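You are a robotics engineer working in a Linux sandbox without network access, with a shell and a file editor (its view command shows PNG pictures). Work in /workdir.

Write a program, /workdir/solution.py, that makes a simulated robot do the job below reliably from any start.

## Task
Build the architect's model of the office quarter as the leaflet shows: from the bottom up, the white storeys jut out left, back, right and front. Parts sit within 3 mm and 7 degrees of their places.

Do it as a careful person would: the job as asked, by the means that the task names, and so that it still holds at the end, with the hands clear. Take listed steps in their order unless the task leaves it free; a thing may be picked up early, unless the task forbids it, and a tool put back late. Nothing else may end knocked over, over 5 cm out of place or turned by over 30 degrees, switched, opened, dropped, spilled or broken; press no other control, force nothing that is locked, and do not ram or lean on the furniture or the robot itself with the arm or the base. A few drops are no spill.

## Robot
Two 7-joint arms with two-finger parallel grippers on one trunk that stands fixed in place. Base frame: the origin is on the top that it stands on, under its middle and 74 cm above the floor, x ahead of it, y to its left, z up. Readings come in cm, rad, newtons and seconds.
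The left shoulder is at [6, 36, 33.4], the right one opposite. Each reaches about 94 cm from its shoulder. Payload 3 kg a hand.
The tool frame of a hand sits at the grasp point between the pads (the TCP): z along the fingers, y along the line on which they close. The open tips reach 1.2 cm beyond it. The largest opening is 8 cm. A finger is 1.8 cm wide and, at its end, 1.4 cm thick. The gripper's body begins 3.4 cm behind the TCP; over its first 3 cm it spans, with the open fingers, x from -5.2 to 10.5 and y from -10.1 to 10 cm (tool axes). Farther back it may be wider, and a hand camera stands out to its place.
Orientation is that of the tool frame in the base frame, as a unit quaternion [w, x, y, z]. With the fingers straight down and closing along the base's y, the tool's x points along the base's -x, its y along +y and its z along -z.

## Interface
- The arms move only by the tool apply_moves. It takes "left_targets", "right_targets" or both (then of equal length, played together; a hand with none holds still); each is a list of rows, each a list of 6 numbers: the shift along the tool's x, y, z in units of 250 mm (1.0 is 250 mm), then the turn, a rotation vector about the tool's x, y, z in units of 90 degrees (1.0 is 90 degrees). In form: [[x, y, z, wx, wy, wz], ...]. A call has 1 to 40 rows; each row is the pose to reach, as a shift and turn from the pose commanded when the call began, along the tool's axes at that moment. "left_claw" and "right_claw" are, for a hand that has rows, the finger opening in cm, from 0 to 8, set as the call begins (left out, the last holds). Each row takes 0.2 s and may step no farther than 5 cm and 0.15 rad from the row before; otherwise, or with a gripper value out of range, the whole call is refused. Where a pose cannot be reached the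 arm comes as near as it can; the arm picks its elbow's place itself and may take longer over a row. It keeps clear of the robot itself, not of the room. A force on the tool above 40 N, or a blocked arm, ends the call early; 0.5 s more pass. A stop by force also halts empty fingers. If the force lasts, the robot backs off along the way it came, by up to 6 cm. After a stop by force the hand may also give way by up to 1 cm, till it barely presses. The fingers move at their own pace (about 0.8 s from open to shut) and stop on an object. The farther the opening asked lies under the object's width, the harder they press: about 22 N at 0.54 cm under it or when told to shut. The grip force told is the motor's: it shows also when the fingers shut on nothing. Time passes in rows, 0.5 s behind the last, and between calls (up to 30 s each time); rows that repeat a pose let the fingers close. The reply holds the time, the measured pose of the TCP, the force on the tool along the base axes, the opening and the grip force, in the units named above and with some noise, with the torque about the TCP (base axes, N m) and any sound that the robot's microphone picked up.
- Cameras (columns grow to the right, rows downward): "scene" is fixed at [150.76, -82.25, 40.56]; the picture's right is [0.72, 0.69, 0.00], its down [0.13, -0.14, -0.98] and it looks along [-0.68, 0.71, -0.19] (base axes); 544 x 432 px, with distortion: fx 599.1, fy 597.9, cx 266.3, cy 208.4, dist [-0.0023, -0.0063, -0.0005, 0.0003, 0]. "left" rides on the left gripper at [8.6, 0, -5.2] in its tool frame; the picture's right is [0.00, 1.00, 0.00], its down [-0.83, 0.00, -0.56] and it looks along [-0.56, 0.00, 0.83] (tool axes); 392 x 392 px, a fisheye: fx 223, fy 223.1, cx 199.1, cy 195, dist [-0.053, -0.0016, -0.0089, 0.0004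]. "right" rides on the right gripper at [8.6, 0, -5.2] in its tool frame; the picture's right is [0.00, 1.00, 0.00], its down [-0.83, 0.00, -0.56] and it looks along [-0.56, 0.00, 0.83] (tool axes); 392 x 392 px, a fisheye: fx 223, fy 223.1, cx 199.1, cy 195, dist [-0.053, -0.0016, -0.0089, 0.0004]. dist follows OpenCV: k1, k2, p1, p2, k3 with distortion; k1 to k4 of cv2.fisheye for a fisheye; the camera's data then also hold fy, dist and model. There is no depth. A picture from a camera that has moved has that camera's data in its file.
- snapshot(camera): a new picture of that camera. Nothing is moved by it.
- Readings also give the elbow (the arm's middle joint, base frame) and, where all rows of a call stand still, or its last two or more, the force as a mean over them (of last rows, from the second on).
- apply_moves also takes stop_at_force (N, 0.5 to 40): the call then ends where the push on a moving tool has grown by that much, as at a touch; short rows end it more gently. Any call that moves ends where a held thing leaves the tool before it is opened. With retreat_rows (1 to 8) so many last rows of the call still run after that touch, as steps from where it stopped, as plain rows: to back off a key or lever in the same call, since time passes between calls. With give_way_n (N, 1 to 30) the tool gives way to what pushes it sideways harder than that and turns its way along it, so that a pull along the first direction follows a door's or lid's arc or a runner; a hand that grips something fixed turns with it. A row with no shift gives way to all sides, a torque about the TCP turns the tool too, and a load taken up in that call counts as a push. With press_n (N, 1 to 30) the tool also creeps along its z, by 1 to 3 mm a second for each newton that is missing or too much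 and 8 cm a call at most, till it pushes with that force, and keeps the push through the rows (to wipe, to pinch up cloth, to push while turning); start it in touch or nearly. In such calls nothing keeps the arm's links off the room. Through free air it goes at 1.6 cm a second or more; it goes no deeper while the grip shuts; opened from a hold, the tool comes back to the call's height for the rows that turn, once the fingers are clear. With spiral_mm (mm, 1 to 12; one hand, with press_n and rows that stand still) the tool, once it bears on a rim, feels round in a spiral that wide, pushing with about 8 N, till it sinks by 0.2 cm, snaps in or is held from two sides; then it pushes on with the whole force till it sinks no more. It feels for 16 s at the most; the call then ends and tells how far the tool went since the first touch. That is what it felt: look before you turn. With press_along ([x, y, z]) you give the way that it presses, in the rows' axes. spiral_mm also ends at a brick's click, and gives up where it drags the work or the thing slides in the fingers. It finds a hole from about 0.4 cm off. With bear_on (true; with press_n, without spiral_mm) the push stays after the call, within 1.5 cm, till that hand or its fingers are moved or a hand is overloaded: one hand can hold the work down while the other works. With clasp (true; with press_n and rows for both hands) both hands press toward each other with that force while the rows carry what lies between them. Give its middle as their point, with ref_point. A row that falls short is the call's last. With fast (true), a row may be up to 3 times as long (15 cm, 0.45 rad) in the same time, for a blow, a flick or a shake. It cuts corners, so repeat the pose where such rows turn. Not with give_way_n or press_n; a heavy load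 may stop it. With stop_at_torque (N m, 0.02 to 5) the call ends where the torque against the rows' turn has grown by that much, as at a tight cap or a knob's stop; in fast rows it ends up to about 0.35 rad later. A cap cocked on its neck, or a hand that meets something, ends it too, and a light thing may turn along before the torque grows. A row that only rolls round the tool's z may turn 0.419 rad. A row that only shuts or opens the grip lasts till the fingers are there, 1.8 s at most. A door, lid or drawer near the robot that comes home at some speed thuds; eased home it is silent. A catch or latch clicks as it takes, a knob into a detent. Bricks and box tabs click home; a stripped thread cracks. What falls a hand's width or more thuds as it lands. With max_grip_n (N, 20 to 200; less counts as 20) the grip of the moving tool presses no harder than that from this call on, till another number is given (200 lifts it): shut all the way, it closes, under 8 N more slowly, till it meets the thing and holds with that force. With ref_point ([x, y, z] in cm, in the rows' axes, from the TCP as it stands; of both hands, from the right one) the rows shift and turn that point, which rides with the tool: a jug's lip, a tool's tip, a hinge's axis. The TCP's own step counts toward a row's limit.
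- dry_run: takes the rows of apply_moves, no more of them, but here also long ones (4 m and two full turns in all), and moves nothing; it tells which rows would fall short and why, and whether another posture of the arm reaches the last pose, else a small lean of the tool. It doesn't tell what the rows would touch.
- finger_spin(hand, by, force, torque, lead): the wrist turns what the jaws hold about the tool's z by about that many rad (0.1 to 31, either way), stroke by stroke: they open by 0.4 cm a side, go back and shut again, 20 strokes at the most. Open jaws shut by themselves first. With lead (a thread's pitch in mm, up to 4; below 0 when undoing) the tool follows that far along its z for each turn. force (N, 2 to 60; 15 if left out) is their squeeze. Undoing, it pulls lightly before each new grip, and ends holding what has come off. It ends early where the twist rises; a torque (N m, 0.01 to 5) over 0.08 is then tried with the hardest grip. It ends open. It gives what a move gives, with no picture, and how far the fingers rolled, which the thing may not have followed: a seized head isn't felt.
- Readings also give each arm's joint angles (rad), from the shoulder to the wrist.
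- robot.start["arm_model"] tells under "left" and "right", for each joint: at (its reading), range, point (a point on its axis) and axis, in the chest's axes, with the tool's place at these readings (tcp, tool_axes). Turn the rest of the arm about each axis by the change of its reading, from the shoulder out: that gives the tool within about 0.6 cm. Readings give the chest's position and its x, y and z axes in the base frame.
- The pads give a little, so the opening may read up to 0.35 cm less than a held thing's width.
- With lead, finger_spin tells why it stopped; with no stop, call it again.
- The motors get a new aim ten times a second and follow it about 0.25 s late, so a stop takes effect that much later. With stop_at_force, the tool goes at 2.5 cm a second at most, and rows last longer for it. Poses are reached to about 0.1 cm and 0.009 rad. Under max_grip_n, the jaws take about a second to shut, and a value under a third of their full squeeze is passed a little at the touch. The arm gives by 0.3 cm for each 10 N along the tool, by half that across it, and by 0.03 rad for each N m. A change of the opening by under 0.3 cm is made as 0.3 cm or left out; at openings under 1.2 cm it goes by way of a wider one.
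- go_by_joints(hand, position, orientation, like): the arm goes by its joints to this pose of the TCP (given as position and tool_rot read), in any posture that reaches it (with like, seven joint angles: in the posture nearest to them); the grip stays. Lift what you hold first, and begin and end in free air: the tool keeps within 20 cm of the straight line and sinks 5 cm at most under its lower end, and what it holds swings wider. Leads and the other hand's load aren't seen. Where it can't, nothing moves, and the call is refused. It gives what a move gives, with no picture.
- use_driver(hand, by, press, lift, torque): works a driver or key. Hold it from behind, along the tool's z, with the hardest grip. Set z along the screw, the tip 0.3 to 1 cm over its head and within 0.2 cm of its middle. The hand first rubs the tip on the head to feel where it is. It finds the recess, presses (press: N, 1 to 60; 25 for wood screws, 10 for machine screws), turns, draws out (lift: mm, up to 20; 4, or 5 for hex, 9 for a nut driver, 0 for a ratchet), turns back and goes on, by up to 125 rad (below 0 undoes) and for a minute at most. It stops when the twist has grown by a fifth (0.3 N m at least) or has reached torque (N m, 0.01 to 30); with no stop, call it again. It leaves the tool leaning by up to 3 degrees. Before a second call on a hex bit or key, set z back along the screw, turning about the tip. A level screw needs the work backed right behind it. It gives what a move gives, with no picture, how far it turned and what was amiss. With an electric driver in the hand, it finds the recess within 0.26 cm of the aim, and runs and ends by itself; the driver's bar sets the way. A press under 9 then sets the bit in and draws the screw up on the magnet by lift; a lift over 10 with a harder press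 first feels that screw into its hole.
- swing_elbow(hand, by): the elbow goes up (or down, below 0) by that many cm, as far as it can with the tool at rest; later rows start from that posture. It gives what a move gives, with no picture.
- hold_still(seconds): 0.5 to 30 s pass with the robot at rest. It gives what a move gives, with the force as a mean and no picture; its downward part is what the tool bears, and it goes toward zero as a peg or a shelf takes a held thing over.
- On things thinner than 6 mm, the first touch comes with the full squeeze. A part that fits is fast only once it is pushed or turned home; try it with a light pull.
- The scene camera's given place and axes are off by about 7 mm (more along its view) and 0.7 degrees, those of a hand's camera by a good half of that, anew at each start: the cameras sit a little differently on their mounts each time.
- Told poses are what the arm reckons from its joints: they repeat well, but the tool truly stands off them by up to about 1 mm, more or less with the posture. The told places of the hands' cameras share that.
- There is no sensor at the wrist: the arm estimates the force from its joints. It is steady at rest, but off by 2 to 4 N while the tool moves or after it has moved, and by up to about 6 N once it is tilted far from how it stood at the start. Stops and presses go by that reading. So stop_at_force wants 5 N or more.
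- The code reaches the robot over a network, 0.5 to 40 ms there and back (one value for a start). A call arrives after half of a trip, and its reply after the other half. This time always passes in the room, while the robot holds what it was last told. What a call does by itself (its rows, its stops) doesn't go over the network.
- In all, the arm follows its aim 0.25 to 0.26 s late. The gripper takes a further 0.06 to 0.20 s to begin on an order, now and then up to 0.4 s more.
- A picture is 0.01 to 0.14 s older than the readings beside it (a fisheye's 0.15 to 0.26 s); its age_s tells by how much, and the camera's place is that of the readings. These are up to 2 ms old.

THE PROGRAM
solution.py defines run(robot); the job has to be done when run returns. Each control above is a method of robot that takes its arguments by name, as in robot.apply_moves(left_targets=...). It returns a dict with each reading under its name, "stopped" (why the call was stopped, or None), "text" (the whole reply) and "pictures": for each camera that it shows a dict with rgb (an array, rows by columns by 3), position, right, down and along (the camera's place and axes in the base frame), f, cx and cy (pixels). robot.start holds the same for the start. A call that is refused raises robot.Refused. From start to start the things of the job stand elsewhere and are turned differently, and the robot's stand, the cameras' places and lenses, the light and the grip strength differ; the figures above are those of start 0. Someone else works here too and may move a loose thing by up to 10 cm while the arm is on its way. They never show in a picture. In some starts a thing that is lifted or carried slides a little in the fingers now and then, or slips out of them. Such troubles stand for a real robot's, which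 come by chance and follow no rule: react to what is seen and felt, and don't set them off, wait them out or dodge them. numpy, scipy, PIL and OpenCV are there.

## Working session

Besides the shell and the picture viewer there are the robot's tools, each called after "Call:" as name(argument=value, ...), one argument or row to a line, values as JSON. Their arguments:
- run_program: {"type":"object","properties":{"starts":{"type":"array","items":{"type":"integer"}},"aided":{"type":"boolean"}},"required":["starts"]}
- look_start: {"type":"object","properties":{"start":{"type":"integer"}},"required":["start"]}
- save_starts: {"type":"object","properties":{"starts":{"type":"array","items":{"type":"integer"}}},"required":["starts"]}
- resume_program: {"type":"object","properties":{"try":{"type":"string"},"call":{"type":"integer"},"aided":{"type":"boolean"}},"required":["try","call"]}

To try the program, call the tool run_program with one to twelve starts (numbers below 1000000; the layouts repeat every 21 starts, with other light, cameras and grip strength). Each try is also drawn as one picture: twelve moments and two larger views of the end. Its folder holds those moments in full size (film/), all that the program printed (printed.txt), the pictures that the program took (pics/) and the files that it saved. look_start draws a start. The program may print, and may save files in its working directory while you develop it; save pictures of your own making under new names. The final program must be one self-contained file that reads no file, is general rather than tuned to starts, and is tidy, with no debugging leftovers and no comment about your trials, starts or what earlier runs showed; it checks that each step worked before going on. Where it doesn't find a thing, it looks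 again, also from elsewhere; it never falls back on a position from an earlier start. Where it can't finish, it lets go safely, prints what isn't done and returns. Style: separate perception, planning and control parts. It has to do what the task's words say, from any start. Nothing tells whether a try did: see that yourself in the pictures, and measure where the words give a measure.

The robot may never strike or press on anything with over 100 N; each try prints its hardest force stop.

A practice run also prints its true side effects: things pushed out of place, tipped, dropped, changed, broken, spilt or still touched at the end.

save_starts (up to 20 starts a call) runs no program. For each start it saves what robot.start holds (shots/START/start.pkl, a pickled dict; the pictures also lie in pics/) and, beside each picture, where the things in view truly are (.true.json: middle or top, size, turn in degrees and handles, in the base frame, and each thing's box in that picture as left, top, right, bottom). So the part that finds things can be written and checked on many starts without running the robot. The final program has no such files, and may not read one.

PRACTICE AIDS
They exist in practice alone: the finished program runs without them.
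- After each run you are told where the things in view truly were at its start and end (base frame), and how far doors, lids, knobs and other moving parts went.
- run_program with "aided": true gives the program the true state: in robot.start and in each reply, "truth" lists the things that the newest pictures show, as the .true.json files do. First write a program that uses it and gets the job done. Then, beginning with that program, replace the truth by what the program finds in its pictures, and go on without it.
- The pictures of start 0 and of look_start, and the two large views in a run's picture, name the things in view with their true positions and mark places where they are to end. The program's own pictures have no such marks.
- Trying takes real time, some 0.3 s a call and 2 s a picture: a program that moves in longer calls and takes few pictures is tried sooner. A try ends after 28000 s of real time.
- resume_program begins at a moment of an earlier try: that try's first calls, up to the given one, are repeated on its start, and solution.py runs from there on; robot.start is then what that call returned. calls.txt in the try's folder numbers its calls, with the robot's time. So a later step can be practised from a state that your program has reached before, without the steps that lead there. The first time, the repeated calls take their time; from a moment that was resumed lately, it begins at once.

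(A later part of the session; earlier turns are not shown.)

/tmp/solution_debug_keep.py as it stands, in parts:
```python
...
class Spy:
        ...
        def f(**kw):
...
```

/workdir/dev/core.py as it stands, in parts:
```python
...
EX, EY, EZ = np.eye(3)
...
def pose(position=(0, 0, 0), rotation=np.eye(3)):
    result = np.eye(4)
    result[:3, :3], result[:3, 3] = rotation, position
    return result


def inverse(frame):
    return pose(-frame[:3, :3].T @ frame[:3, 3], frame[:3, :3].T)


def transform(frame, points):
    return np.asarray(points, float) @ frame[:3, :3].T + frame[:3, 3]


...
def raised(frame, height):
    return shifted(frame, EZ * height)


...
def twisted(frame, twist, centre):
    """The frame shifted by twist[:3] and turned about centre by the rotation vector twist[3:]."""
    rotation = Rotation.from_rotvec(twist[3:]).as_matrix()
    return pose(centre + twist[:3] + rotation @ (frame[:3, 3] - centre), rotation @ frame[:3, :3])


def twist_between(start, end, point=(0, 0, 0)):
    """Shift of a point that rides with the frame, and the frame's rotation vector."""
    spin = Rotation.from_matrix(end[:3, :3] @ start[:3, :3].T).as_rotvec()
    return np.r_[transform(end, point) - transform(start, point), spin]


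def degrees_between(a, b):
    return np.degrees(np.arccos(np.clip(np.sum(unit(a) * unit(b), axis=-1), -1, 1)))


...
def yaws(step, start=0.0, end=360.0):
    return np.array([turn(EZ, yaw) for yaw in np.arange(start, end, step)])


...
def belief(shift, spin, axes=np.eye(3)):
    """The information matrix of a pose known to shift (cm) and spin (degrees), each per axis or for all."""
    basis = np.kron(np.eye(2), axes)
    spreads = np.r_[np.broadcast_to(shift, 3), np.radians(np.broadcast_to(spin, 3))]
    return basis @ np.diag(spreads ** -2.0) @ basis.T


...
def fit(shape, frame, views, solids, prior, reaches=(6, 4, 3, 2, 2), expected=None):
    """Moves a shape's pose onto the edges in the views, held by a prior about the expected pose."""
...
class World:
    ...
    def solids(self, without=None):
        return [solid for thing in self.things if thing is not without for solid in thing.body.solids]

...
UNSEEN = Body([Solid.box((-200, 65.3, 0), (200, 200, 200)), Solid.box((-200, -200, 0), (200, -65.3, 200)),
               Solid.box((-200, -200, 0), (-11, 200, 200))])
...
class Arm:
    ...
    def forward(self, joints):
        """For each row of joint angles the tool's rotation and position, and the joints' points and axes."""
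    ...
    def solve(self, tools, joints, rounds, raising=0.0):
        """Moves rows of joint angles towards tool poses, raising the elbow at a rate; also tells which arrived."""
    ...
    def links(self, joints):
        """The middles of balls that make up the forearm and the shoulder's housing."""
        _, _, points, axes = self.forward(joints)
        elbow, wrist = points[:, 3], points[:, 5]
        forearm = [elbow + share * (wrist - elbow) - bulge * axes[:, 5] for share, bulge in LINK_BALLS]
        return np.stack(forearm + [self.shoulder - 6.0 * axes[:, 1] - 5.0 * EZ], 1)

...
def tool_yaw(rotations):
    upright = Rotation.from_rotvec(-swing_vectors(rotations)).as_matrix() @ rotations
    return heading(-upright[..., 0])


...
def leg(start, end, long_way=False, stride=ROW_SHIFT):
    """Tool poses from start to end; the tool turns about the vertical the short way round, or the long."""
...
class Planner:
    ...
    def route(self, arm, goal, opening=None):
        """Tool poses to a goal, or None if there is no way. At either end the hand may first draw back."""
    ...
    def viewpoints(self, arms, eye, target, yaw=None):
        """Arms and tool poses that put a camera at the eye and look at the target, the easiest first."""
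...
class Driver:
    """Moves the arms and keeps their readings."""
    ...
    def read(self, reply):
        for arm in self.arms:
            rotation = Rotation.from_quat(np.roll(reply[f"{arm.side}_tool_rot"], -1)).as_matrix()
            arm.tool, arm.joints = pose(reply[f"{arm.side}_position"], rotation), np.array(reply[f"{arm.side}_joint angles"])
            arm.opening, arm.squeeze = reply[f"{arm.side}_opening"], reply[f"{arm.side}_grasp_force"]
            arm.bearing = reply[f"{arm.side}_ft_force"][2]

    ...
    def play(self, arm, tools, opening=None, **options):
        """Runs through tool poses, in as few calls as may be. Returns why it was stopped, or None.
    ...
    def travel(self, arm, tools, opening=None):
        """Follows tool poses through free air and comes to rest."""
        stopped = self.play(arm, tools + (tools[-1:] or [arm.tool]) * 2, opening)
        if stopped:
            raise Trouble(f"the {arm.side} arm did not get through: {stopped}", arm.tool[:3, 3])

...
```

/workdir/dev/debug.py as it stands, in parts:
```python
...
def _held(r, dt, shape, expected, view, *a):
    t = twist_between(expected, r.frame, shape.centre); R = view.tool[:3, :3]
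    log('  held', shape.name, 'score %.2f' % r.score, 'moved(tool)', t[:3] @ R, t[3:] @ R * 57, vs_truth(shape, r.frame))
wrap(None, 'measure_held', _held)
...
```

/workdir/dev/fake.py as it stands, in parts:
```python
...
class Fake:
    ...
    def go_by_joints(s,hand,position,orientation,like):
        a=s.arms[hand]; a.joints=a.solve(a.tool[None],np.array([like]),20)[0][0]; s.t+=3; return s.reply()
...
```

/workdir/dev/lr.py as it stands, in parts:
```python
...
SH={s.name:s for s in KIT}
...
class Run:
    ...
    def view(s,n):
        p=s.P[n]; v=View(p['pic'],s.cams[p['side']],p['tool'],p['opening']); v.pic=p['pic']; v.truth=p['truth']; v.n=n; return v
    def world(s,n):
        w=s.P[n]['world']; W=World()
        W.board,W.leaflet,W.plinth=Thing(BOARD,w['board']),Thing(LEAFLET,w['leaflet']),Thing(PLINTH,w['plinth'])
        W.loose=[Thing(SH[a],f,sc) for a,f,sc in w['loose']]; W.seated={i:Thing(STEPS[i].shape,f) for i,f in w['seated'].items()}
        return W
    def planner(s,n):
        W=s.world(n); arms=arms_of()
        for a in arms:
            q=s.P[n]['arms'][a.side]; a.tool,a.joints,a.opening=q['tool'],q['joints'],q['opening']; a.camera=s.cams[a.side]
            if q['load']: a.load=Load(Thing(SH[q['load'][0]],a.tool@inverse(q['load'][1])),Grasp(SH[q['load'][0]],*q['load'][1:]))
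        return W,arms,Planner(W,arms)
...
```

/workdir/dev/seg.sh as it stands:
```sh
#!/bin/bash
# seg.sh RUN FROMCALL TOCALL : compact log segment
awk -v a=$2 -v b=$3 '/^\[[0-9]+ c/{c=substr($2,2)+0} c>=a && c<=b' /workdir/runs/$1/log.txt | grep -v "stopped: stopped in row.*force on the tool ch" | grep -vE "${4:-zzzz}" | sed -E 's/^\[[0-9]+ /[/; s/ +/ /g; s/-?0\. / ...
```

View /tmp/a.png

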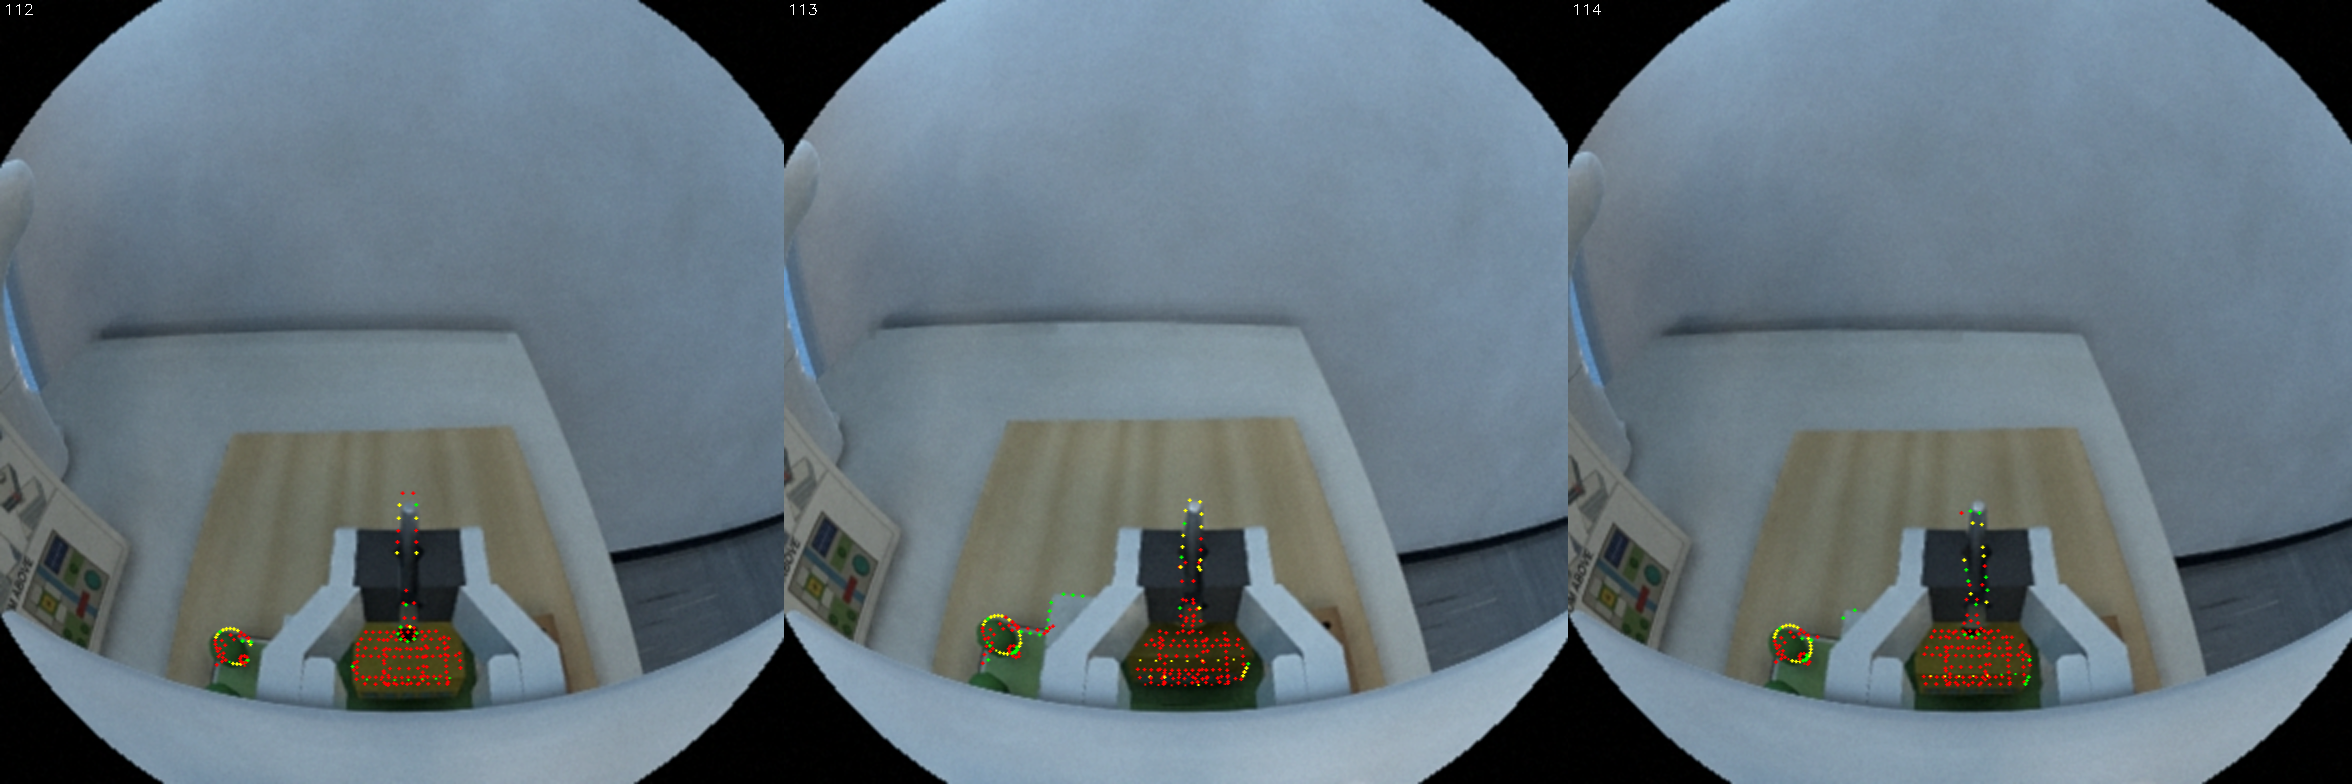

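```bash
cd /workdir && awk '/==== step 17/{f=1} f' runs/015_start35/log.txt | sed -E 's/^\[[0-9]* /[/; s/moved\(tool\)//; s/truth //; s/ +/ /g' | grep -v "stopped: \|relieved\|plinth True" | cut -c1-150 | head -42; echo ......; bash dev/seg.sh 015_start35 60 135 "plinth True|track |find " 150 | head -50
```

```text
[c573 p154] ==== step 17 spire
[c573 p154] PLAN spire cost 12.7 seats True 4.4s
 pick left c3.9 tcp [74.04 23. 1.54] lean 16 yaw 178 w0.5 o2.3 hold [0.75 0. 3.6 ]
 drop left c8.7 tcp [45.42 5.11 21.17] lean 75 yaw -90 w0.5 o2.3 hold [0.75 0. 3.6 ]
[c573 p154] route left None 3.8s [49.99 50. 30.4 ]
[c573 p154] UNWIND left [45.35 0.84 24. ] [ 0.16 0.36 0.76 1.92 -0.55 1.44 -0.44]
[c575 p154] elbow left [ 0.87 0.16 -0.02 1.77 -0.33 1.61 -0.67]
[c577 p154] elbow left [-0.31 -0.22 0.01 2.4 0. 0.96 -1.88]
[c579 p155] track spire score 0.14 (was 0.35) seen 51 moved [ 0.1 -0.01 -0.01 -0.03 -0.67 -0.93] d [ 0.03 -0.07 0.09] tilt 90/90.1 dyaw -0.0
[c579 p155] TROUBLE the spire is not where it was [73.22 23.03 0.79]
[c588 p159] find spire 13.5s 
 0.40 [70.54 23.08 0.67] lean 89.2 yaw 89.2 d [ 0.04 -0.07 0.01] tilt 90/89.2 dyaw 0.0 
 0.30 [69.99 22.67 1.81] lean 95.7 yaw -1.6 far 
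 0.25 [73.87 37.21 0.14] lean 59.0 yaw 170.8 far 
 0.23 [71.03 37.67 4. ] lean 121.6 yaw -20.7 far
[c615 p171] look_closer 
 0.36 [70.49 23.14 0.76] lean 89.6 yaw 88.5 d [-0.01 -0.04 0.08] tilt 90/89.6 dyaw -0.0
[c615 p171] ==== step 17 spire
[c615 p171] PLAN spire cost 12.5 seats True 3.1s
 pick left c3.7 tcp [74.09 23.04 1.54] lean 15 yaw 178 w0.5 o2.3 hold [0.75 0. 3.6 ]
 drop left c8.7 tcp [46.04 6.05 21.21] lean 75 yaw 15 w0.5 o2.3 hold [0.75 0. 3.6 ]
[c618 p172] track spire score 0.15 (was 0.36) seen 52 moved [ 0.04 0.01 -0. 0.01 -0.07 -0.48] d [ 0.03 -0.03 0.08] tilt 90/89.5 dyaw 0.0
[c620 p172] feel False left to go [ 0.07 -0. 0.02] F [-0.5 0.2 0. ] 
[c621 p173] track spire score 0.17 (was 0.36) seen 95 moved [ 0.01 -0.03 -0. 0.03 0.42 -0.19] d [ 0.04 -0.06 0.08] tilt 90/89.9 dyaw -0.0
[c623 p173] feel False left to go [-0.04 -0.04 -0.01] F [-1.5 0.7 -0.1] 
[c624 p173] closed True 0.42 33.1
[c628 p174] held spire score 0.20 [0.01 0. 0. ] [0.27 0.59 1.02] d [0.09 0.06 0.12] tilt 1/1.5 dyaw -0.0
[c628 p174] track tower top score 0.24 (was 0.43) seen 12 moved [ 0.01 0.02 -0. 0. 0. 0.79] d [-0.08 -0.03 0.02] tilt 0/0.3 dyaw 0.8
[c630 p174] feel True left to go [-0.02 0.04 -0.37] F [-0.8 -0.7 0.6] load [45.33 5.82 17.68] lean 0.1 yaw 14.9
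[c630 p174] lower 0.00 
[c631 p175] held spire score 0.23 [ 0.3 -0. 0.21] [ 0.08 12.45 0.21] d [-0.24 -0.05 0.24] tilt 1/12.6 dyaw 0.0
[c631 p175] stands_home False [ 0.5 0.2 -0.26] 12.6
[c633 p176] held spire score 0.37 [0.09 0. 0.07] [-0.02 2.14 -0.02] d [-0.33 -0.04 0.25] tilt 1/14.8 dyaw 0.0
[c633 p176] track tower top score 0.20 (was 0.43) seen 16 moved [ 0. 0. -0. -0.07 -0.02 0.02] d [ 0.02 -0.03 0.02] tilt 0/0.3 dyaw 0.8
[c633 p176] track tower top score 0.23 (was 0.43) seen 15 moved [ 0.03 -0.01 -0. -0.06 0.04 0.27] d [ 0.05 -0.04 0.02] tilt 0/0.3 dyaw 1.1
[c635 p176] feel True left to go [-0.1 0.01 -1.35] F [0.3 0.2 1.4] load [45.44 5.82 18.66] lean 0.4 yaw 14.9
[c635 p176] lower 0.90 
[c637 p177] held spire score 0.22 [0. 0. 0.] [ 0.04 -0.47 0.05] d [-0.36 -0.12 -0. ] tilt 15/0.6 dyaw 0.0
[c637 p177] track tower top score 0.01 (was 0.43) seen 6 moved [-0. -0. 0. -0. -0. -0.] d [ 0.23 -0.08 0.01] tilt 0/0.3 dyaw 1.0
[c637 p177] track tower top score 0.16 (was 0.43) seen 6 moved [-0.15 0.04 0. -0.03 -0.06 -0.91] d [ 0.08 -0.04 0.01] tilt 0/0.2 dyaw 0.1
[c639 p177] feel True left to go [-0.1 -0.03 -1.21] F [-1. -0.6 1.8] load [45.63 5.88 18.5 ] lean 0.2 yaw 14.3
[c639 p177] lower 0.90 
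......
[c64 p25] calibrated [48.91 11.98 0.92] lean 0.0 yaw 90.1 [array([-0.08, -0.06, -0.5 , -0.23, 0.66, 0.05]), array([ 0.07, -0.31, 0.38, -0.12, -0.25, -
[c64 p25] layout [53.4 11.54 0.05] lean 0.0 yaw 90.2 [30.33 7.53 0.72] lean 30.2 yaw 101.9
 0.51 [68.23 46.87 0.91] lean 0.0 yaw 35.4 truth d [ 0.03 -0.03 -0.04] tilt 0/0.0 dyaw 0.4 
 0.46 [57.11 42.53 0.91] lean 0.0 yaw 86.1 truth d [ 0.01 0.03 -0.04] tilt 0/0.0 dyaw 0.1
 0.63 [47.19 44.16 1.04] lean 0.4 yaw 135.2 truth d [-0.01 -0.03 0.09] tilt 0/0.4 dyaw 0.2
 0.67 [57.26 28.49 0.9 ] lean 0.0 yaw -6.1 truth d [-0.04 -0.01 0 ] tilt 0/0.0 dyaw 0.0
 0.43 [39.66 39.49 0.9 ] lean 0.0 yaw 86.9 truth d [-0.04 -0.01 -0.05] tilt 0/0.0 dyaw -0.1
[c64 p25] route left None 2.8s [42.71 38.97 11.09]
[c64 p25] route left None 2.7s [49.99 50 30.4 ]
[c64 p25] UNWIND left [70.63 43.27 14.77] [-0.22 0.77 0.16 1.36 -0.15 1.42 -0.02]
[c66 p25] elbow left [-0.09 0.66 -0.01 0.99 -0.04 1.89 -0.1 ]
[c71 p27] route left None 2.7s [42.56 38.42 11.09]
[c75 p28] look_closer 
 0.39 [39.71 39.42 0.89] lean 0.0 yaw 86.9 truth d [ 0.01 -0.08 -0.06] tilt 0/0.0 dyaw -0.1
 0.37 [ 36.76 -20.39 0.68] lean 21.9 yaw 85.3 truth d [-0.09 0.05 0 ] tilt 22/21.9 dyaw 0.3
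[c82 p30] elbow left [-0.31 -0.22 0.01 2.39 0 0.97 -1.87]
[c84 p31] look_closer 
 0.43 [ 36.8 -20.43 0.64] lean 22.5 yaw 85.1 truth d [-0.06 0.01 -0.05] tilt 22/22.5 dyaw 0.1
 0.56 [48.68 -8.01 0.92] lean 0.0 yaw 82.2 truth d [-0.02 -0.01 -0.03] tilt 0/0.0 dyaw 0.2
 0.56 [70.32 9.03 0.01] lean 0.0 yaw -172.5 truth far 
 0.56 [69.13 28.32 2.11] lean 90.4 yaw -175.5 truth far 
 0.53 [66.74 2.54 2.34] lean 94.5 yaw 35.3 truth d [-0.06 -0.03 0.14] tilt 90/94.5 dyaw 0.0 
 0.52 [66.09 18.45 3.26] lean 108.7 yaw 56.7 truth far
[c91 p33] elbow left [-0.31 -0.23 0 2.4 0 0.97 -1.88]
[c101 p37] look_closer 
 0.56 [70.32 9.03 0.01] lean 0.0 yaw -172.5 truth far 
 0.56 [69.13 28.32 2.11] lean 90.4 yaw -175.5 truth far 
 0.50 [66.84 2.61 2.11] lean 90.9 yaw 33.4 truth d [0 0.01 0.07] tilt 90/90.9 dyaw 0.0 
 0.43 [66.04 18.64 2.74] lean 101.0 yaw 58.9 truth far
 0.57 [65.29 -7.99 0.9 ] lean 0.0 yaw 5.0 truth d [-0.01 -0.09 -0.05] tilt 0/0.0 dyaw 0.0
 0.60 [50.06 28.57 0.93] lean 0.0 yaw 8.6 truth d [-0.04 -0.03 -0.02] tilt 0/0.0 dyaw 0.0
 0.56 [ 65.52 -20.48 0.91] lean 0.0 yaw 90.1 truth d [-0.08 -0.08 -0.04] tilt 0/0.0 dyaw 0.1 
 0.52 [57.01 -9.19 0.92] lean 0.0 yaw 90.1 truth d [ 0 0.01 -0.03] tilt 0/0.0 dyaw 0.1 
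 0.52 [ 57.51 -17.98 0.92] lean 0.0 yaw -89.9 truth d [-0.08 0.02 -0.03] tilt 0/0.0 dyaw 0.1 
 0.46 [ 46.71 -21.33 0.92] lean 0.0 yaw -67.2 truth d [-0.09 -0.03 -0.03] tilt 0/0.0 dyaw -0.2
 0.41 [70.4 23.08 1.09] lean 92.4 yaw 89.5 truth d [-0.11 -0.06 0.27] tilt 90/92.4 dyaw -0.0 
 0.23 [70.23 8.43 0.45] lean 90.8 yaw -172.4 truth far 
 0.22 [69.27 8.95 2.8 ] lean 114.1 yaw 6.4 truth far
[c115 p42] elbow left [-0.31 -0.23 0.01 2.4 0 0.96 -1.88]
[c124 p45] elbow left [-0.27 -0.23 -0.04 2.4 -0.01 0.97 -1.87]
[c126 p46] look_closer 
 0.35 [70.49 23.16 0.77] lean 89.6 yaw 88.2 truth d [-0.01 -0.04 0.09] tilt 90/89.6 dyaw -0.0
[c126 p46] ==== step 0 lower wing floor
[c126 p46] PLAN wing floor cost 2.6 seats True 1.3s
 pick left c0.9 tcp [68.23 46.87 2.64] lean 0 yaw 35 w4.4 o6.2 hold [0 0 1.73]
 drop left c1.6 tcp [42.9 18.77 4.45] lean 0 yaw -90 w4.4 o6.2 hold [0 0 1.73]
[c127 p46] route left None 2.5s [68.23 46.87 9.64]
[c127 p46] route left None 2.6s [68.23 46.87 9.64]
[c127 p46] TROUBLE the left hand has no clear way None
[c127 p46] ==== step 0 lower wing floor
```

```bash
cd /workdir/dev; cat > t_x.py <<'E'
from lr import *
import core
out={}
def case(name,run,n,tg,off):
    r=Run(run); W,arms,pl=r.planner(n); a=arms[0]
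    for rise in (0,4,9,15):
        vp=pl.viewpoints(arms,tg(W)+off+rise*EZ,tg(W))[:2]
        if vp: break
    tool=[t for b,t in vp if b is a][0]; tools=pl.route(a,tool,8.0)
    j=a.joints[None]
    for i,t in enumerate(tools):
        j,ok=a.solve(t[None],j,5)
        if i%3==0: print('   ',i,t[:3,3],'%.0f'%tool_yaw(t[:3,:3]),j[0],a.links(j)[0,0])
    out[name]=(a.tool.round(5).tolist(),a.joints.tolist(),np.array(tools).round(6).tolist())
case(37,'015_start37',117,lambda W:W.plinth.centre+5*EZ,yaws(90,45,404)[2]@(19,0,20))
print(repr(out),file=open('/tmp/tools.txt','w'))
E
OMP_NUM_THREADS=1 python3 t_x.py; cd ..; python3 -c "
from PIL import Image
Image.open('runs/015_start37/film.png').resize((1400,int(1400*Image.open('runs/015_start37/film.png').size[1]/Image.open('runs/015_start37/film.png').size[0]))).save('/tmp/b.png')"; ls runs/015_start37/film
```

```text
    0 [41.8   22.82  24.507] -36 [-0.293 -0.503  0.62   2.749  0.658  0.828 -0.806] [-1.58  28.717 64.326]
    3 [41.821 22.394 27.856] -35 [-0.301 -0.575  0.606  2.701  0.618  0.942 -0.739] [-3.612 28.109 63.605]
    6 [41.993 18.841 27.856] -23 [-0.37  -0.562  0.789  2.623  0.533  0.97  -0.377] [-3.037 26.234 63.231]
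    9 [42.2   14.577 27.856] -10 [-0.498 -0.537  1.021  2.494  0.419  1.049  0.043] [-1.627 23.875 62.754]
    12 [42.408 10.313 27.856] 4 [-0.686 -0.523  1.286  2.33   0.315  1.169  0.432] [ 0.325 21.152 61.931]
    15 [42.58   6.76  27.856] 15 [-0.888 -0.575  1.524  2.165  0.28   1.309  0.698] [ 1.734 17.727 60.13 ]
    18 [42.601  6.334 24.106] 17 [-0.973 -0.603  1.64   2.184  0.314  1.248  0.727] [ 2.432 16.169 59.1  ]
00_0s.png
01_34s.png
02_78s.png
03_107s.png
04_158s.png
05_256s.png
06_319s.png
07_450s.png
08_556s.png
09_688s.png
10_950s.png
11_1046s.png
```

View /tmp/b.png

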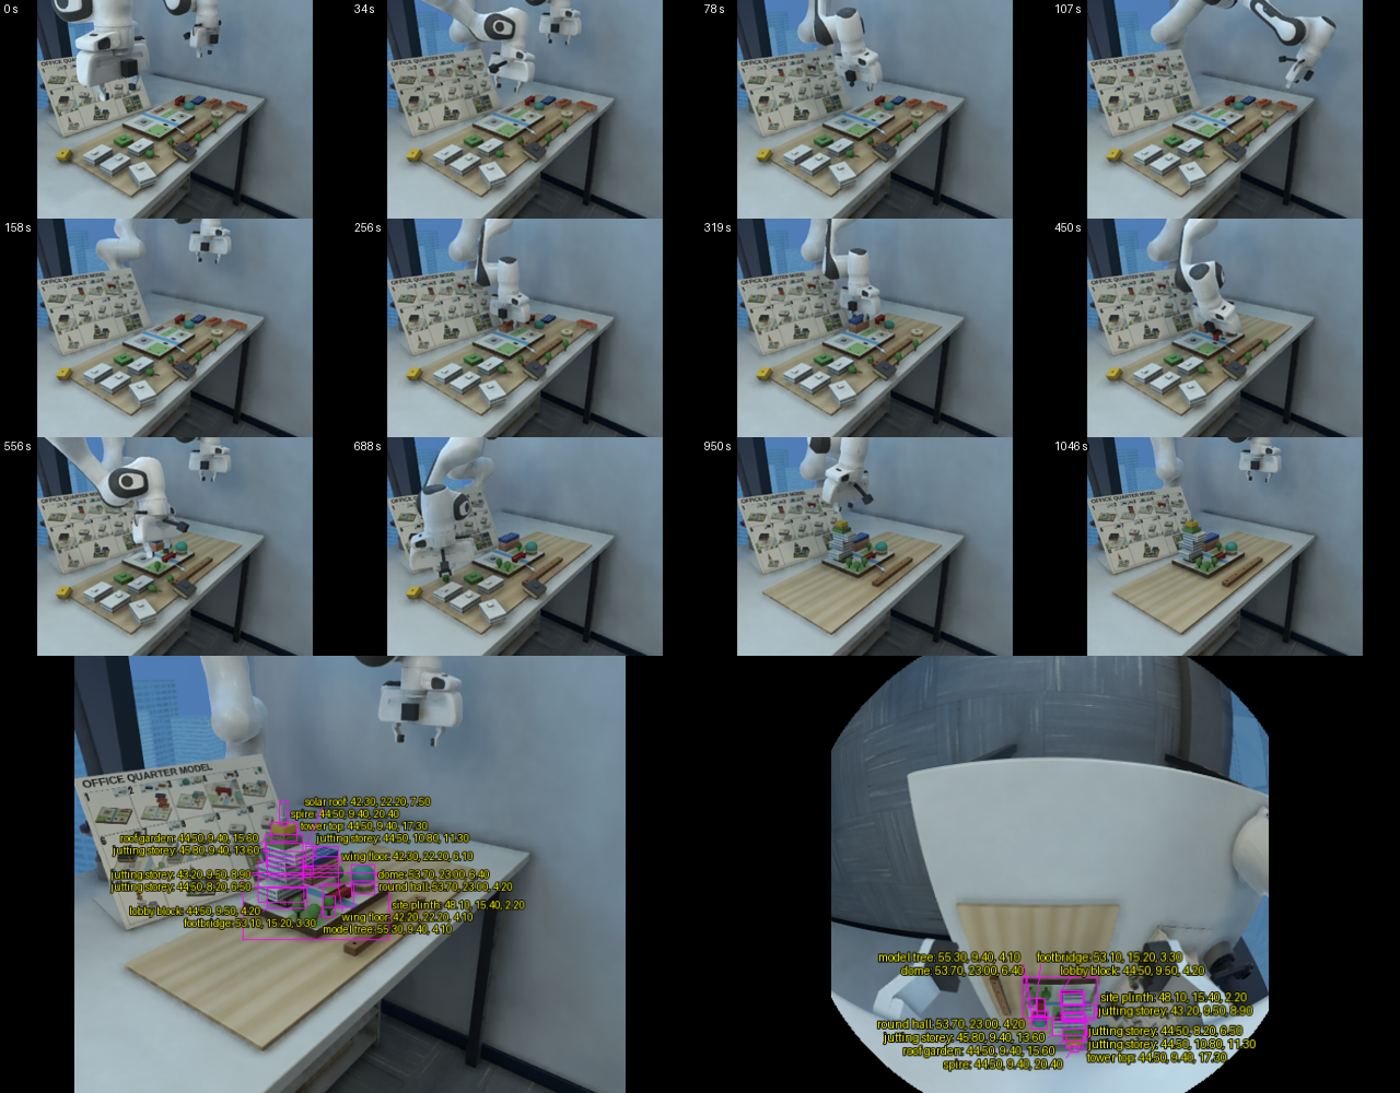

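```bash
cd /workdir && (cat dev/core.py; echo "CASES = $(cat /tmp/tools.txt)"; cat <<'E'
def run(robot):
    d = Driver(robot); L, R = d.arms
    np.set_printoptions(precision=2, suppress=True, linewidth=200)
    for a in d.arms:
        d.travel(a, leg(a.tool, raised(a.tool, 3)))
        d.travel(a, leg(a.tool, a.parking))
    def goto(t, like):
        t = np.array(t)
        r = robot.go_by_joints(hand="left", position=t[:3, 3].tolist(), orientation=np.roll(Rotation.from_matrix(t[:3, :3]).as_quat(), 1).tolist(), like=list(like))
        d.read(r); L.commanded = L.tool; print('goto', r['stopped'], L.joints, np.array(r['left_elbow']))
    tool, joints, tools = CASES[37]
    goto(tool, joints)
    s = d.play(L, [np.array(t) for t in tools]); print(s, L.tool[:3, 3], L.joints, L.forward(L.joints[None])[2][0, 2:4])
    d.travel(L, leg(L.tool, pose((52, 25, 30), L.tool[:3, :3])))
    for j1 in (0.6, 0.9, 1.2, 1.5):
        j = np.array([j1, 0.0, -j1, 2.3, 0, 0.8, 0]); R_, p, _, _ = L.forward(j[None]); goto(pose(p[0], R_[0]), j)
    for j1 in (0, -0.5):
        for j2 in (-0.4, -0.5, -0.6, -0.7, -0.8):
            j = np.array([j1, j2, -j1, 2.6, 0, 0.9, 0]); R_, p, pts, _ = L.forward(j[None])
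            try: goto(pose(p[0], R_[0]), j)
            except robot.Refused as e: print('refused', j1, j2, str(e)[:100])
E
) > solution.py
```

```text
(no output)
```

Call:
run_program(
  starts=[37],
  aided=true,
)

```text
start 37: the program ran to its end; ended at 41 s after 21 calls; force stops 0; side effects: none; picture: runs/016_start37/film.png
truly, at the start (base frame, cm): site plinth middle [48.3, 15.4, 2.2], turned 90.0 degrees; lobby block middle [69.4, 2.4, 2.2], turned -89.0 degrees; jutting storey middle [66.3, -14.7, 2.5], turned -23.0 degrees; jutting storey middle [56.8, -15.9, 2.5], turned -90.0 degrees; jutting storey middle [56.3, -4.5, 2.5], turned 90.0 degrees; jutting storey middle [48.5, -15.8, 2.5], turned 93.0 degrees; roof garden middle [48.0, -4.6, 2.1], turned 82.0 degrees; tower top middle [39.9, -22.3, 1.9], turned 114.0 degrees; spire middle [60.1, 13.2, 2.1], turned -107.0 degrees; wing floor middle [67.0, 49.9, 2.3], turned -14.0 degrees; wing floor middle [56.7, 45.9, 2.3], turned 86.0 degrees; solar roof middle [48.4, 45.9, 1.7], turned 95.0 degrees; round hall middle [64.4, 34.9, 2.4], turned 90.0 degrees; dome middle [49.6, 35.7, 2.4], turned -79.0 degrees; footbridge middle [42.7, 38.0, 2.6], turned 96.0 degrees; model tree middle [62.3, 4.1, 2.3], turned -134.0 degrees
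truly, at the end (base frame, cm): site plinth middle [48.3, 15.4, 2.2], turned 90.0 degrees; lobby block middle [69.4, 2.4, 2.2], turned -89.0 degrees; jutting storey middle [66.3, -14.7, 2.5], turned -23.0 degrees; jutting storey middle [56.8, -15.9, 2.5], turned -90.0 degrees; jutting storey middle [56.3, -4.5, 2.5], turned 90.0 degrees; jutting storey middle [48.5, -15.8, 2.5], turned 93.0 degrees; roof garden middle [48.0, -4.6, 2.1], turned 82.0 degrees; tower top middle [39.9, -22.3, 1.9], turned 114.0 degrees; spire middle [60.1, 13.2, 2.1], turned -107.0 degrees; wing floor middle [67.0, 49.9, 2.3], turned -14.0 degrees; wing floor middle [56.7, 45.9, 2.3], turned 86.0 degrees; solar roof middle [48.4, 45.9, 1.7], turned 95.0 degrees; round hall middle [64.4, 34.9, 2.4], turned 90.0 degrees; dome middle [49.6, 35.7, 2.4], turned -79.0 degrees; footbridge middle [42.7, 38.0, 2.6], turned 96.0 degrees; model tree middle [62.3, 4.1, 2.3], turned -134.0 degrees
goto None [-0.26 -0.46  0.59  2.77  0.64  0.78 -0.79] [-0.61 29.51 64.69]
None [42.62  6.32 22.84] [-1.01 -0.56  1.7   2.2   0.27  1.21  0.76] [[-2.89 21.83 60.22]
 [ 3.57 16.72 59.67]]
goto None [ 0.42  0.   -0.42  2.3   0.01  0.8  -0.01] [14.3  36.   65.01]
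goto None [ 0.42  0.   -0.42  2.3   0.01  0.8  -0.01] [14.3  36.   65.01]
goto None [ 0.42  0.   -0.42  2.3   0.01  0.8  -0.01] [14.3  36.   65.01]
goto None [ 0.42  0.   -0.42  2.3   0.01  0.8  -0.01] [14.3  36.   65.01]
goto None [-0.  -0.4  0.   2.6  0.   0.9 -0. ] [ 1.31 36.   65.71]
goto None [-0.  -0.5  0.   2.6  0.   0.9 -0. ] [-2.  36.  65.1]
goto None [-0.  -0.6  0.   2.6  0.   0.9 -0. ] [-5.1  35.98 64.09]
goto None [-0.  -0.7  0.   2.6  0.   0.9  0. ] [-8.   35.91 62.89]
goto None [-0.   -0.8   0.    2.6  -0.    0.91  0.  ] [-10.89  35.9   61.41]
goto None [-0.47 -0.4   0.47  2.6  -0.02  0.9   0.01] [ 2.9 30.2 65.4]
goto None [-0.46 -0.49  0.46  2.6  -0.02  0.9   0.02] [-0.   29.01 64.69]
goto None [-0.52 -0.61  0.52  2.6   0.02  0.9  -0.01] [-2.48 26.4  63.4 ]
goto stopped (left hand): the arm was blocked (upper arm on something outside); the commanded pose is now the measured one [-0.51 -0.67  0.51  2.6   0.01  0.9  -0.  ] [-4.29 25.6  62.59]
goto stopped (left hand): the arm was blocked (upper arm on something outside); the commanded pose is now the measured one [-0.43 -0.65  0.43  2.6  -0.07  0.9   0.05] [-4.49 27.32 63.11]
```

```bash
cd /workdir
bash dev/seg.sh 015_start37 160 215 "plinth True|relieved" 175 | head -60
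```

```text
[c162 p51] held footbridge score 0.41 moved(tool) [-0.67 -0.01 0.04] [-0.03 -9.34 -0.77] truth d [ 0.01 -0.63 -0.24] tilt 0/9.5 dyaw 0.8
[c164 p51] feel True left to go [-0.14 -0.04 -1.57] F [-0.1 -0.4 -0.1] load [53.53 15.44 2.86] lean 0.0 yaw 89.6
[c164 p51] lower 1.27 
[c166 p52] held footbridge score 0.45 moved(tool) [0.01 0 0.01] [ 0.13 -0.16 -0.21] truth d [-0.01 -0.54 -0.29] tilt 10/0.2 dyaw 0.9
[c168 p52] feel True left to go [-0.01 0.11 -1.56] F [ 0 -0.8 2.2] load [53.37 15.29 2.85] lean 0.3 yaw 89.8
[c168 p52] lower 1.26 
[c170 p53] held footbridge score 0.46 moved(tool) [0 0 0.] [ 0.02 -0.12 -0.07] truth d [ 0.03 -0.6 -0.35] tilt 9/0.4 dyaw 0.9
[c172 p53] feel True left to go [-0.04 0.11 -1.59] F [ 0.5 -0.2 0.4] load [53.41 15.29 2.86] lean 0.2 yaw 90.0
[c174 p53] stopped: stopped in row 10 (left hand): the force on the tool passed .. at 40 N (the readings are from after the stop); the commanded pose is now the measured one
[c174 p53] feel True left to go [ 0.02 -0.19 -1.53] F [-1.2 0.3 0.8] load [53.2 15.81 2.41] lean 0.4 yaw 86.6
[c174 p53] lower 0.84 spiral
[c176 p54] held footbridge score 0.48 moved(tool) [-0.19 -0.03 0.46] [-0.74 0.72 0.5 ] truth d [-0.02 -0.27 -0.77] tilt 0/0.6 dyaw -0.0
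[c178 p54] feel True left to go [-0.02 0.06 -0.64] F [ 0.5 -0.5 1.2] load [53.11 15.3 1.92] lean 0.3 yaw 88.9
[c179 p54] feel True left to go [-0.08 0.01 -1.02] F [-0.4 0.8 0.8] load [53.19 15.29 1.9 ] lean 0.3 yaw 89.1
[c179 p54] lower 0.32 spiral
[c182 p54] feel True left to go [ 0.01 0.03 -0.63] F [ 0.3 0.2 -0.6] load [53.26 15.36 1.91] lean 0.2 yaw 88.9
[c183 p54] feel True left to go [-0.06 0.07 -1.01] F [-0.4 0.2 0.9] load [53.33 15.29 1.89] lean 0.1 yaw 89.0
[c183 p54] lower 0.31 
[c186 p54] feel True left to go [-0.01 -0.04 -0.63] F [-0.8 -0.2 0.8] load [53.17 15.59 1.91] lean 0.3 yaw 89.1
[c187 p54] feel True left to go [ 0.03 0.09 -1.03] F [-1.3 -0.9 0.3] load [53.17 15.48 1.91] lean 0.2 yaw 89.1
[c187 p54] lower 0.33 
[c190 p54] feel True left to go [ 0.03 0 -0.63] F [0.4 0.2 0.7] load [52.93 15.57 1.91] lean 0.4 yaw 89.0
[c191 p54] feel True left to go [-0.06 0.07 -1.01] F [ 0.7 -0.2 0.1] load [53.02 15.47 1.89] lean 0.2 yaw 89.1
[c191 p54] lower 0.31 
[c194 p54] feel True left to go [0 0.04 -0.6 ] F [0.2 0.7 0 ] load [52.91 15.34 1.88] lean 0.5 yaw 88.9
[c195 p54] feel True left to go [-0.03 0.01 -0.99] F [ 0.8 -0.9 -0.4] load [52.94 15.31 1.87] lean 0.6 yaw 89.0
[c195 p54] lower 0.29 
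[c198 p54] feel False left to go [-0.06 0.14 -0.07] F [ 2. -2.7 1.7] load [53.04 15.04 1.35] lean 0.3 yaw 89.1
[c198 p54] lower -0.23 
[c201 p55] track footbridge score 0.59 (was 0.41) seen 62 moved [ 0.07 0.3 -0.01 0.17 0.03 -0.08] truth d [ 0.04 0.05 -0.07] tilt 0/0.1 dyaw -0.0
[c201 p55] confirm footbridge True [0.04 0.12]
[c201 p55] ==== step 6 tree 1
[c201 p55] PLAN tree cost 1.8 seats True 0.7s
 pick left c0.7 tcp [69.66 23.26 3.79] lean 0 yaw -16 w2.3 o4.1 hold [0 0 3.78]
 drop left c1.1 tcp [47.82 22.47 5.36] lean 0 yaw -166 w2.3 o4.1 hold [0 0 3.78]
[c203 p56] track tree score 0.53 (was 0.63) seen 38 moved [-0.02 0.01 0 0.39 0.04 0.08] truth far
[c203 p56] track tree score 0.57 (was 0.62) seen 35 moved [-0.03 0.04 0.01 -0.13 0.15 -0.02] truth far
[c203 p56] track spire score 0.51 (was 0.45) seen 54 moved [ 0.03 0.06 0 -0.23 0.04 -0.54] truth d [0.04 0.09 0.05] tilt 74/71.9 dyaw 0.0
[c205 p56] feel False left to go [ 0 0.03 -0.02] F [0.1 1.1 0.6] 
[c206 p57] track tree score 0.55 (was 0.63) seen 83 moved [-0.02 0.02 0 0.43 0.11 0.01] truth far
[c206 p57] track tree score 0.55 (was 0.62) seen 74 moved [0 0.02 0.01 0.37 0.65 -0.07] truth far
[c206 p57] track spire score 0.51 (was 0.45) seen 54 moved [ 0 0 0 -0.16 0.22 -0.21] truth d [0.05 0.09 0.05] tilt 74/71.7 dyaw -0.0
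[c208 p57] feel False left to go [-0.04 -0.05 0.02] F [-0.1 0.8 1.4] 
[c209 p57] closed True 2.18 38.0
[c213 p58] held tree score 0.36 moved(tool) [0.01 0 0.01] [ 0.05 -0.15 0.06] truth far
[c215 p58] feel True left to go [ 0.01 0 -0.33] F [2.2 0.6 1.5] load [47.79 22.4 1.63] lean 0.1 yaw -165.7
[c215 p58] lower -0.00 
```

```bash
cd /workdir/dev && cat > t_held.py <<'E'
from lr import *
import sys
from multiprocessing import Pool
def one(d):
    r=Run(d); out=[]
    for n,p in enumerate(r.P):
        q=p['arms'][p['side']]
        if not q['load'] or not set(p['caller'])&{'sight_seat','put_down','stands_home'} and p['caller'][-1]!='hand_over': continue
        shape=SH[q['load'][0]]; expected=q['tool']@inverse(q['load'][1]); view=r.view(n); solids=r.world(n).solids()
        T=[t for t in p['truth'] or [] if shape.name in t['name']]
        c=transform(expected,shape.centre); t=min(T,key=lambda t:np.linalg.norm(c-t['centre']),default=None)
        if t is None or np.linalg.norm(c-t['centre'])>3: continue
        axes=view.tool[:3,:3]; tilt=4 if shape.is_peg else 1.5
        best=fit(shape,expected,[view],solids,belief((0.15,0.05,0.08),(tilt,tilt+1,tilt),axes),(5,3,2,2))
        loose=belief((0.4,0.06,0.4),(tilt,12,tilt),axes)
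        res=[best]
        for slips in ([*itertools.product([0],(0,0.4,0.8),(0,-12,12)),(-0.6,0,0),(0.6,0,0)],itertools.product((0,-0.8,0.8,-1.6,1.6),(0,0.7),(0,-25,25,-50,50))):
            if len(res)==2 and best.score>0.3: res.append(best); break
            starts=[twisted(expected,np.r_[a*axes[:,0]-dr*EZ,np.radians(s)*axes[:,1]],view.tool[:3,3]) for a,dr,s in slips]
            res.append(max((fit(shape,s,[view],solids,loose,(7,4,3,2,2)) for s in starts),key=lambda x:x.score))
        err=lambda f:(np.linalg.norm(transform(f,shape.centre)-t['centre']),abs(degrees_between(f[:3,2],EZ)-t['tilt']))
        sight=degrees_between(view.eye-transform(expected,shape.centre),expected[:3,2])
        out.append(dict(run=d[-11:],n=n,shape=shape.name,caller=p['caller'][-1],first='take' in r.P[n-1]['caller'],sight=sight,w=q['load'][2],exp=err(expected),score=[x.score for x in res],err=[err(x.frame) for x in res],seen=[x.seen for x in res],
             move=[twist_between(expected,x.frame,shape.centre) for x in res],axes=axes))
    return out
if __name__=='__main__':
    O=sum(Pool(2).map(one,sorted(glob.glob('/workdir/runs/01[125]_*')),1),[]); pickle.dump(O,open('/tmp/held.pkl','wb')); print(len(O))
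E
time OMP_NUM_THREADS=1 python3 t_held.py
```

```text
772
real	3m51.141s
user	6m13.528s
sys	0m4.368s
```

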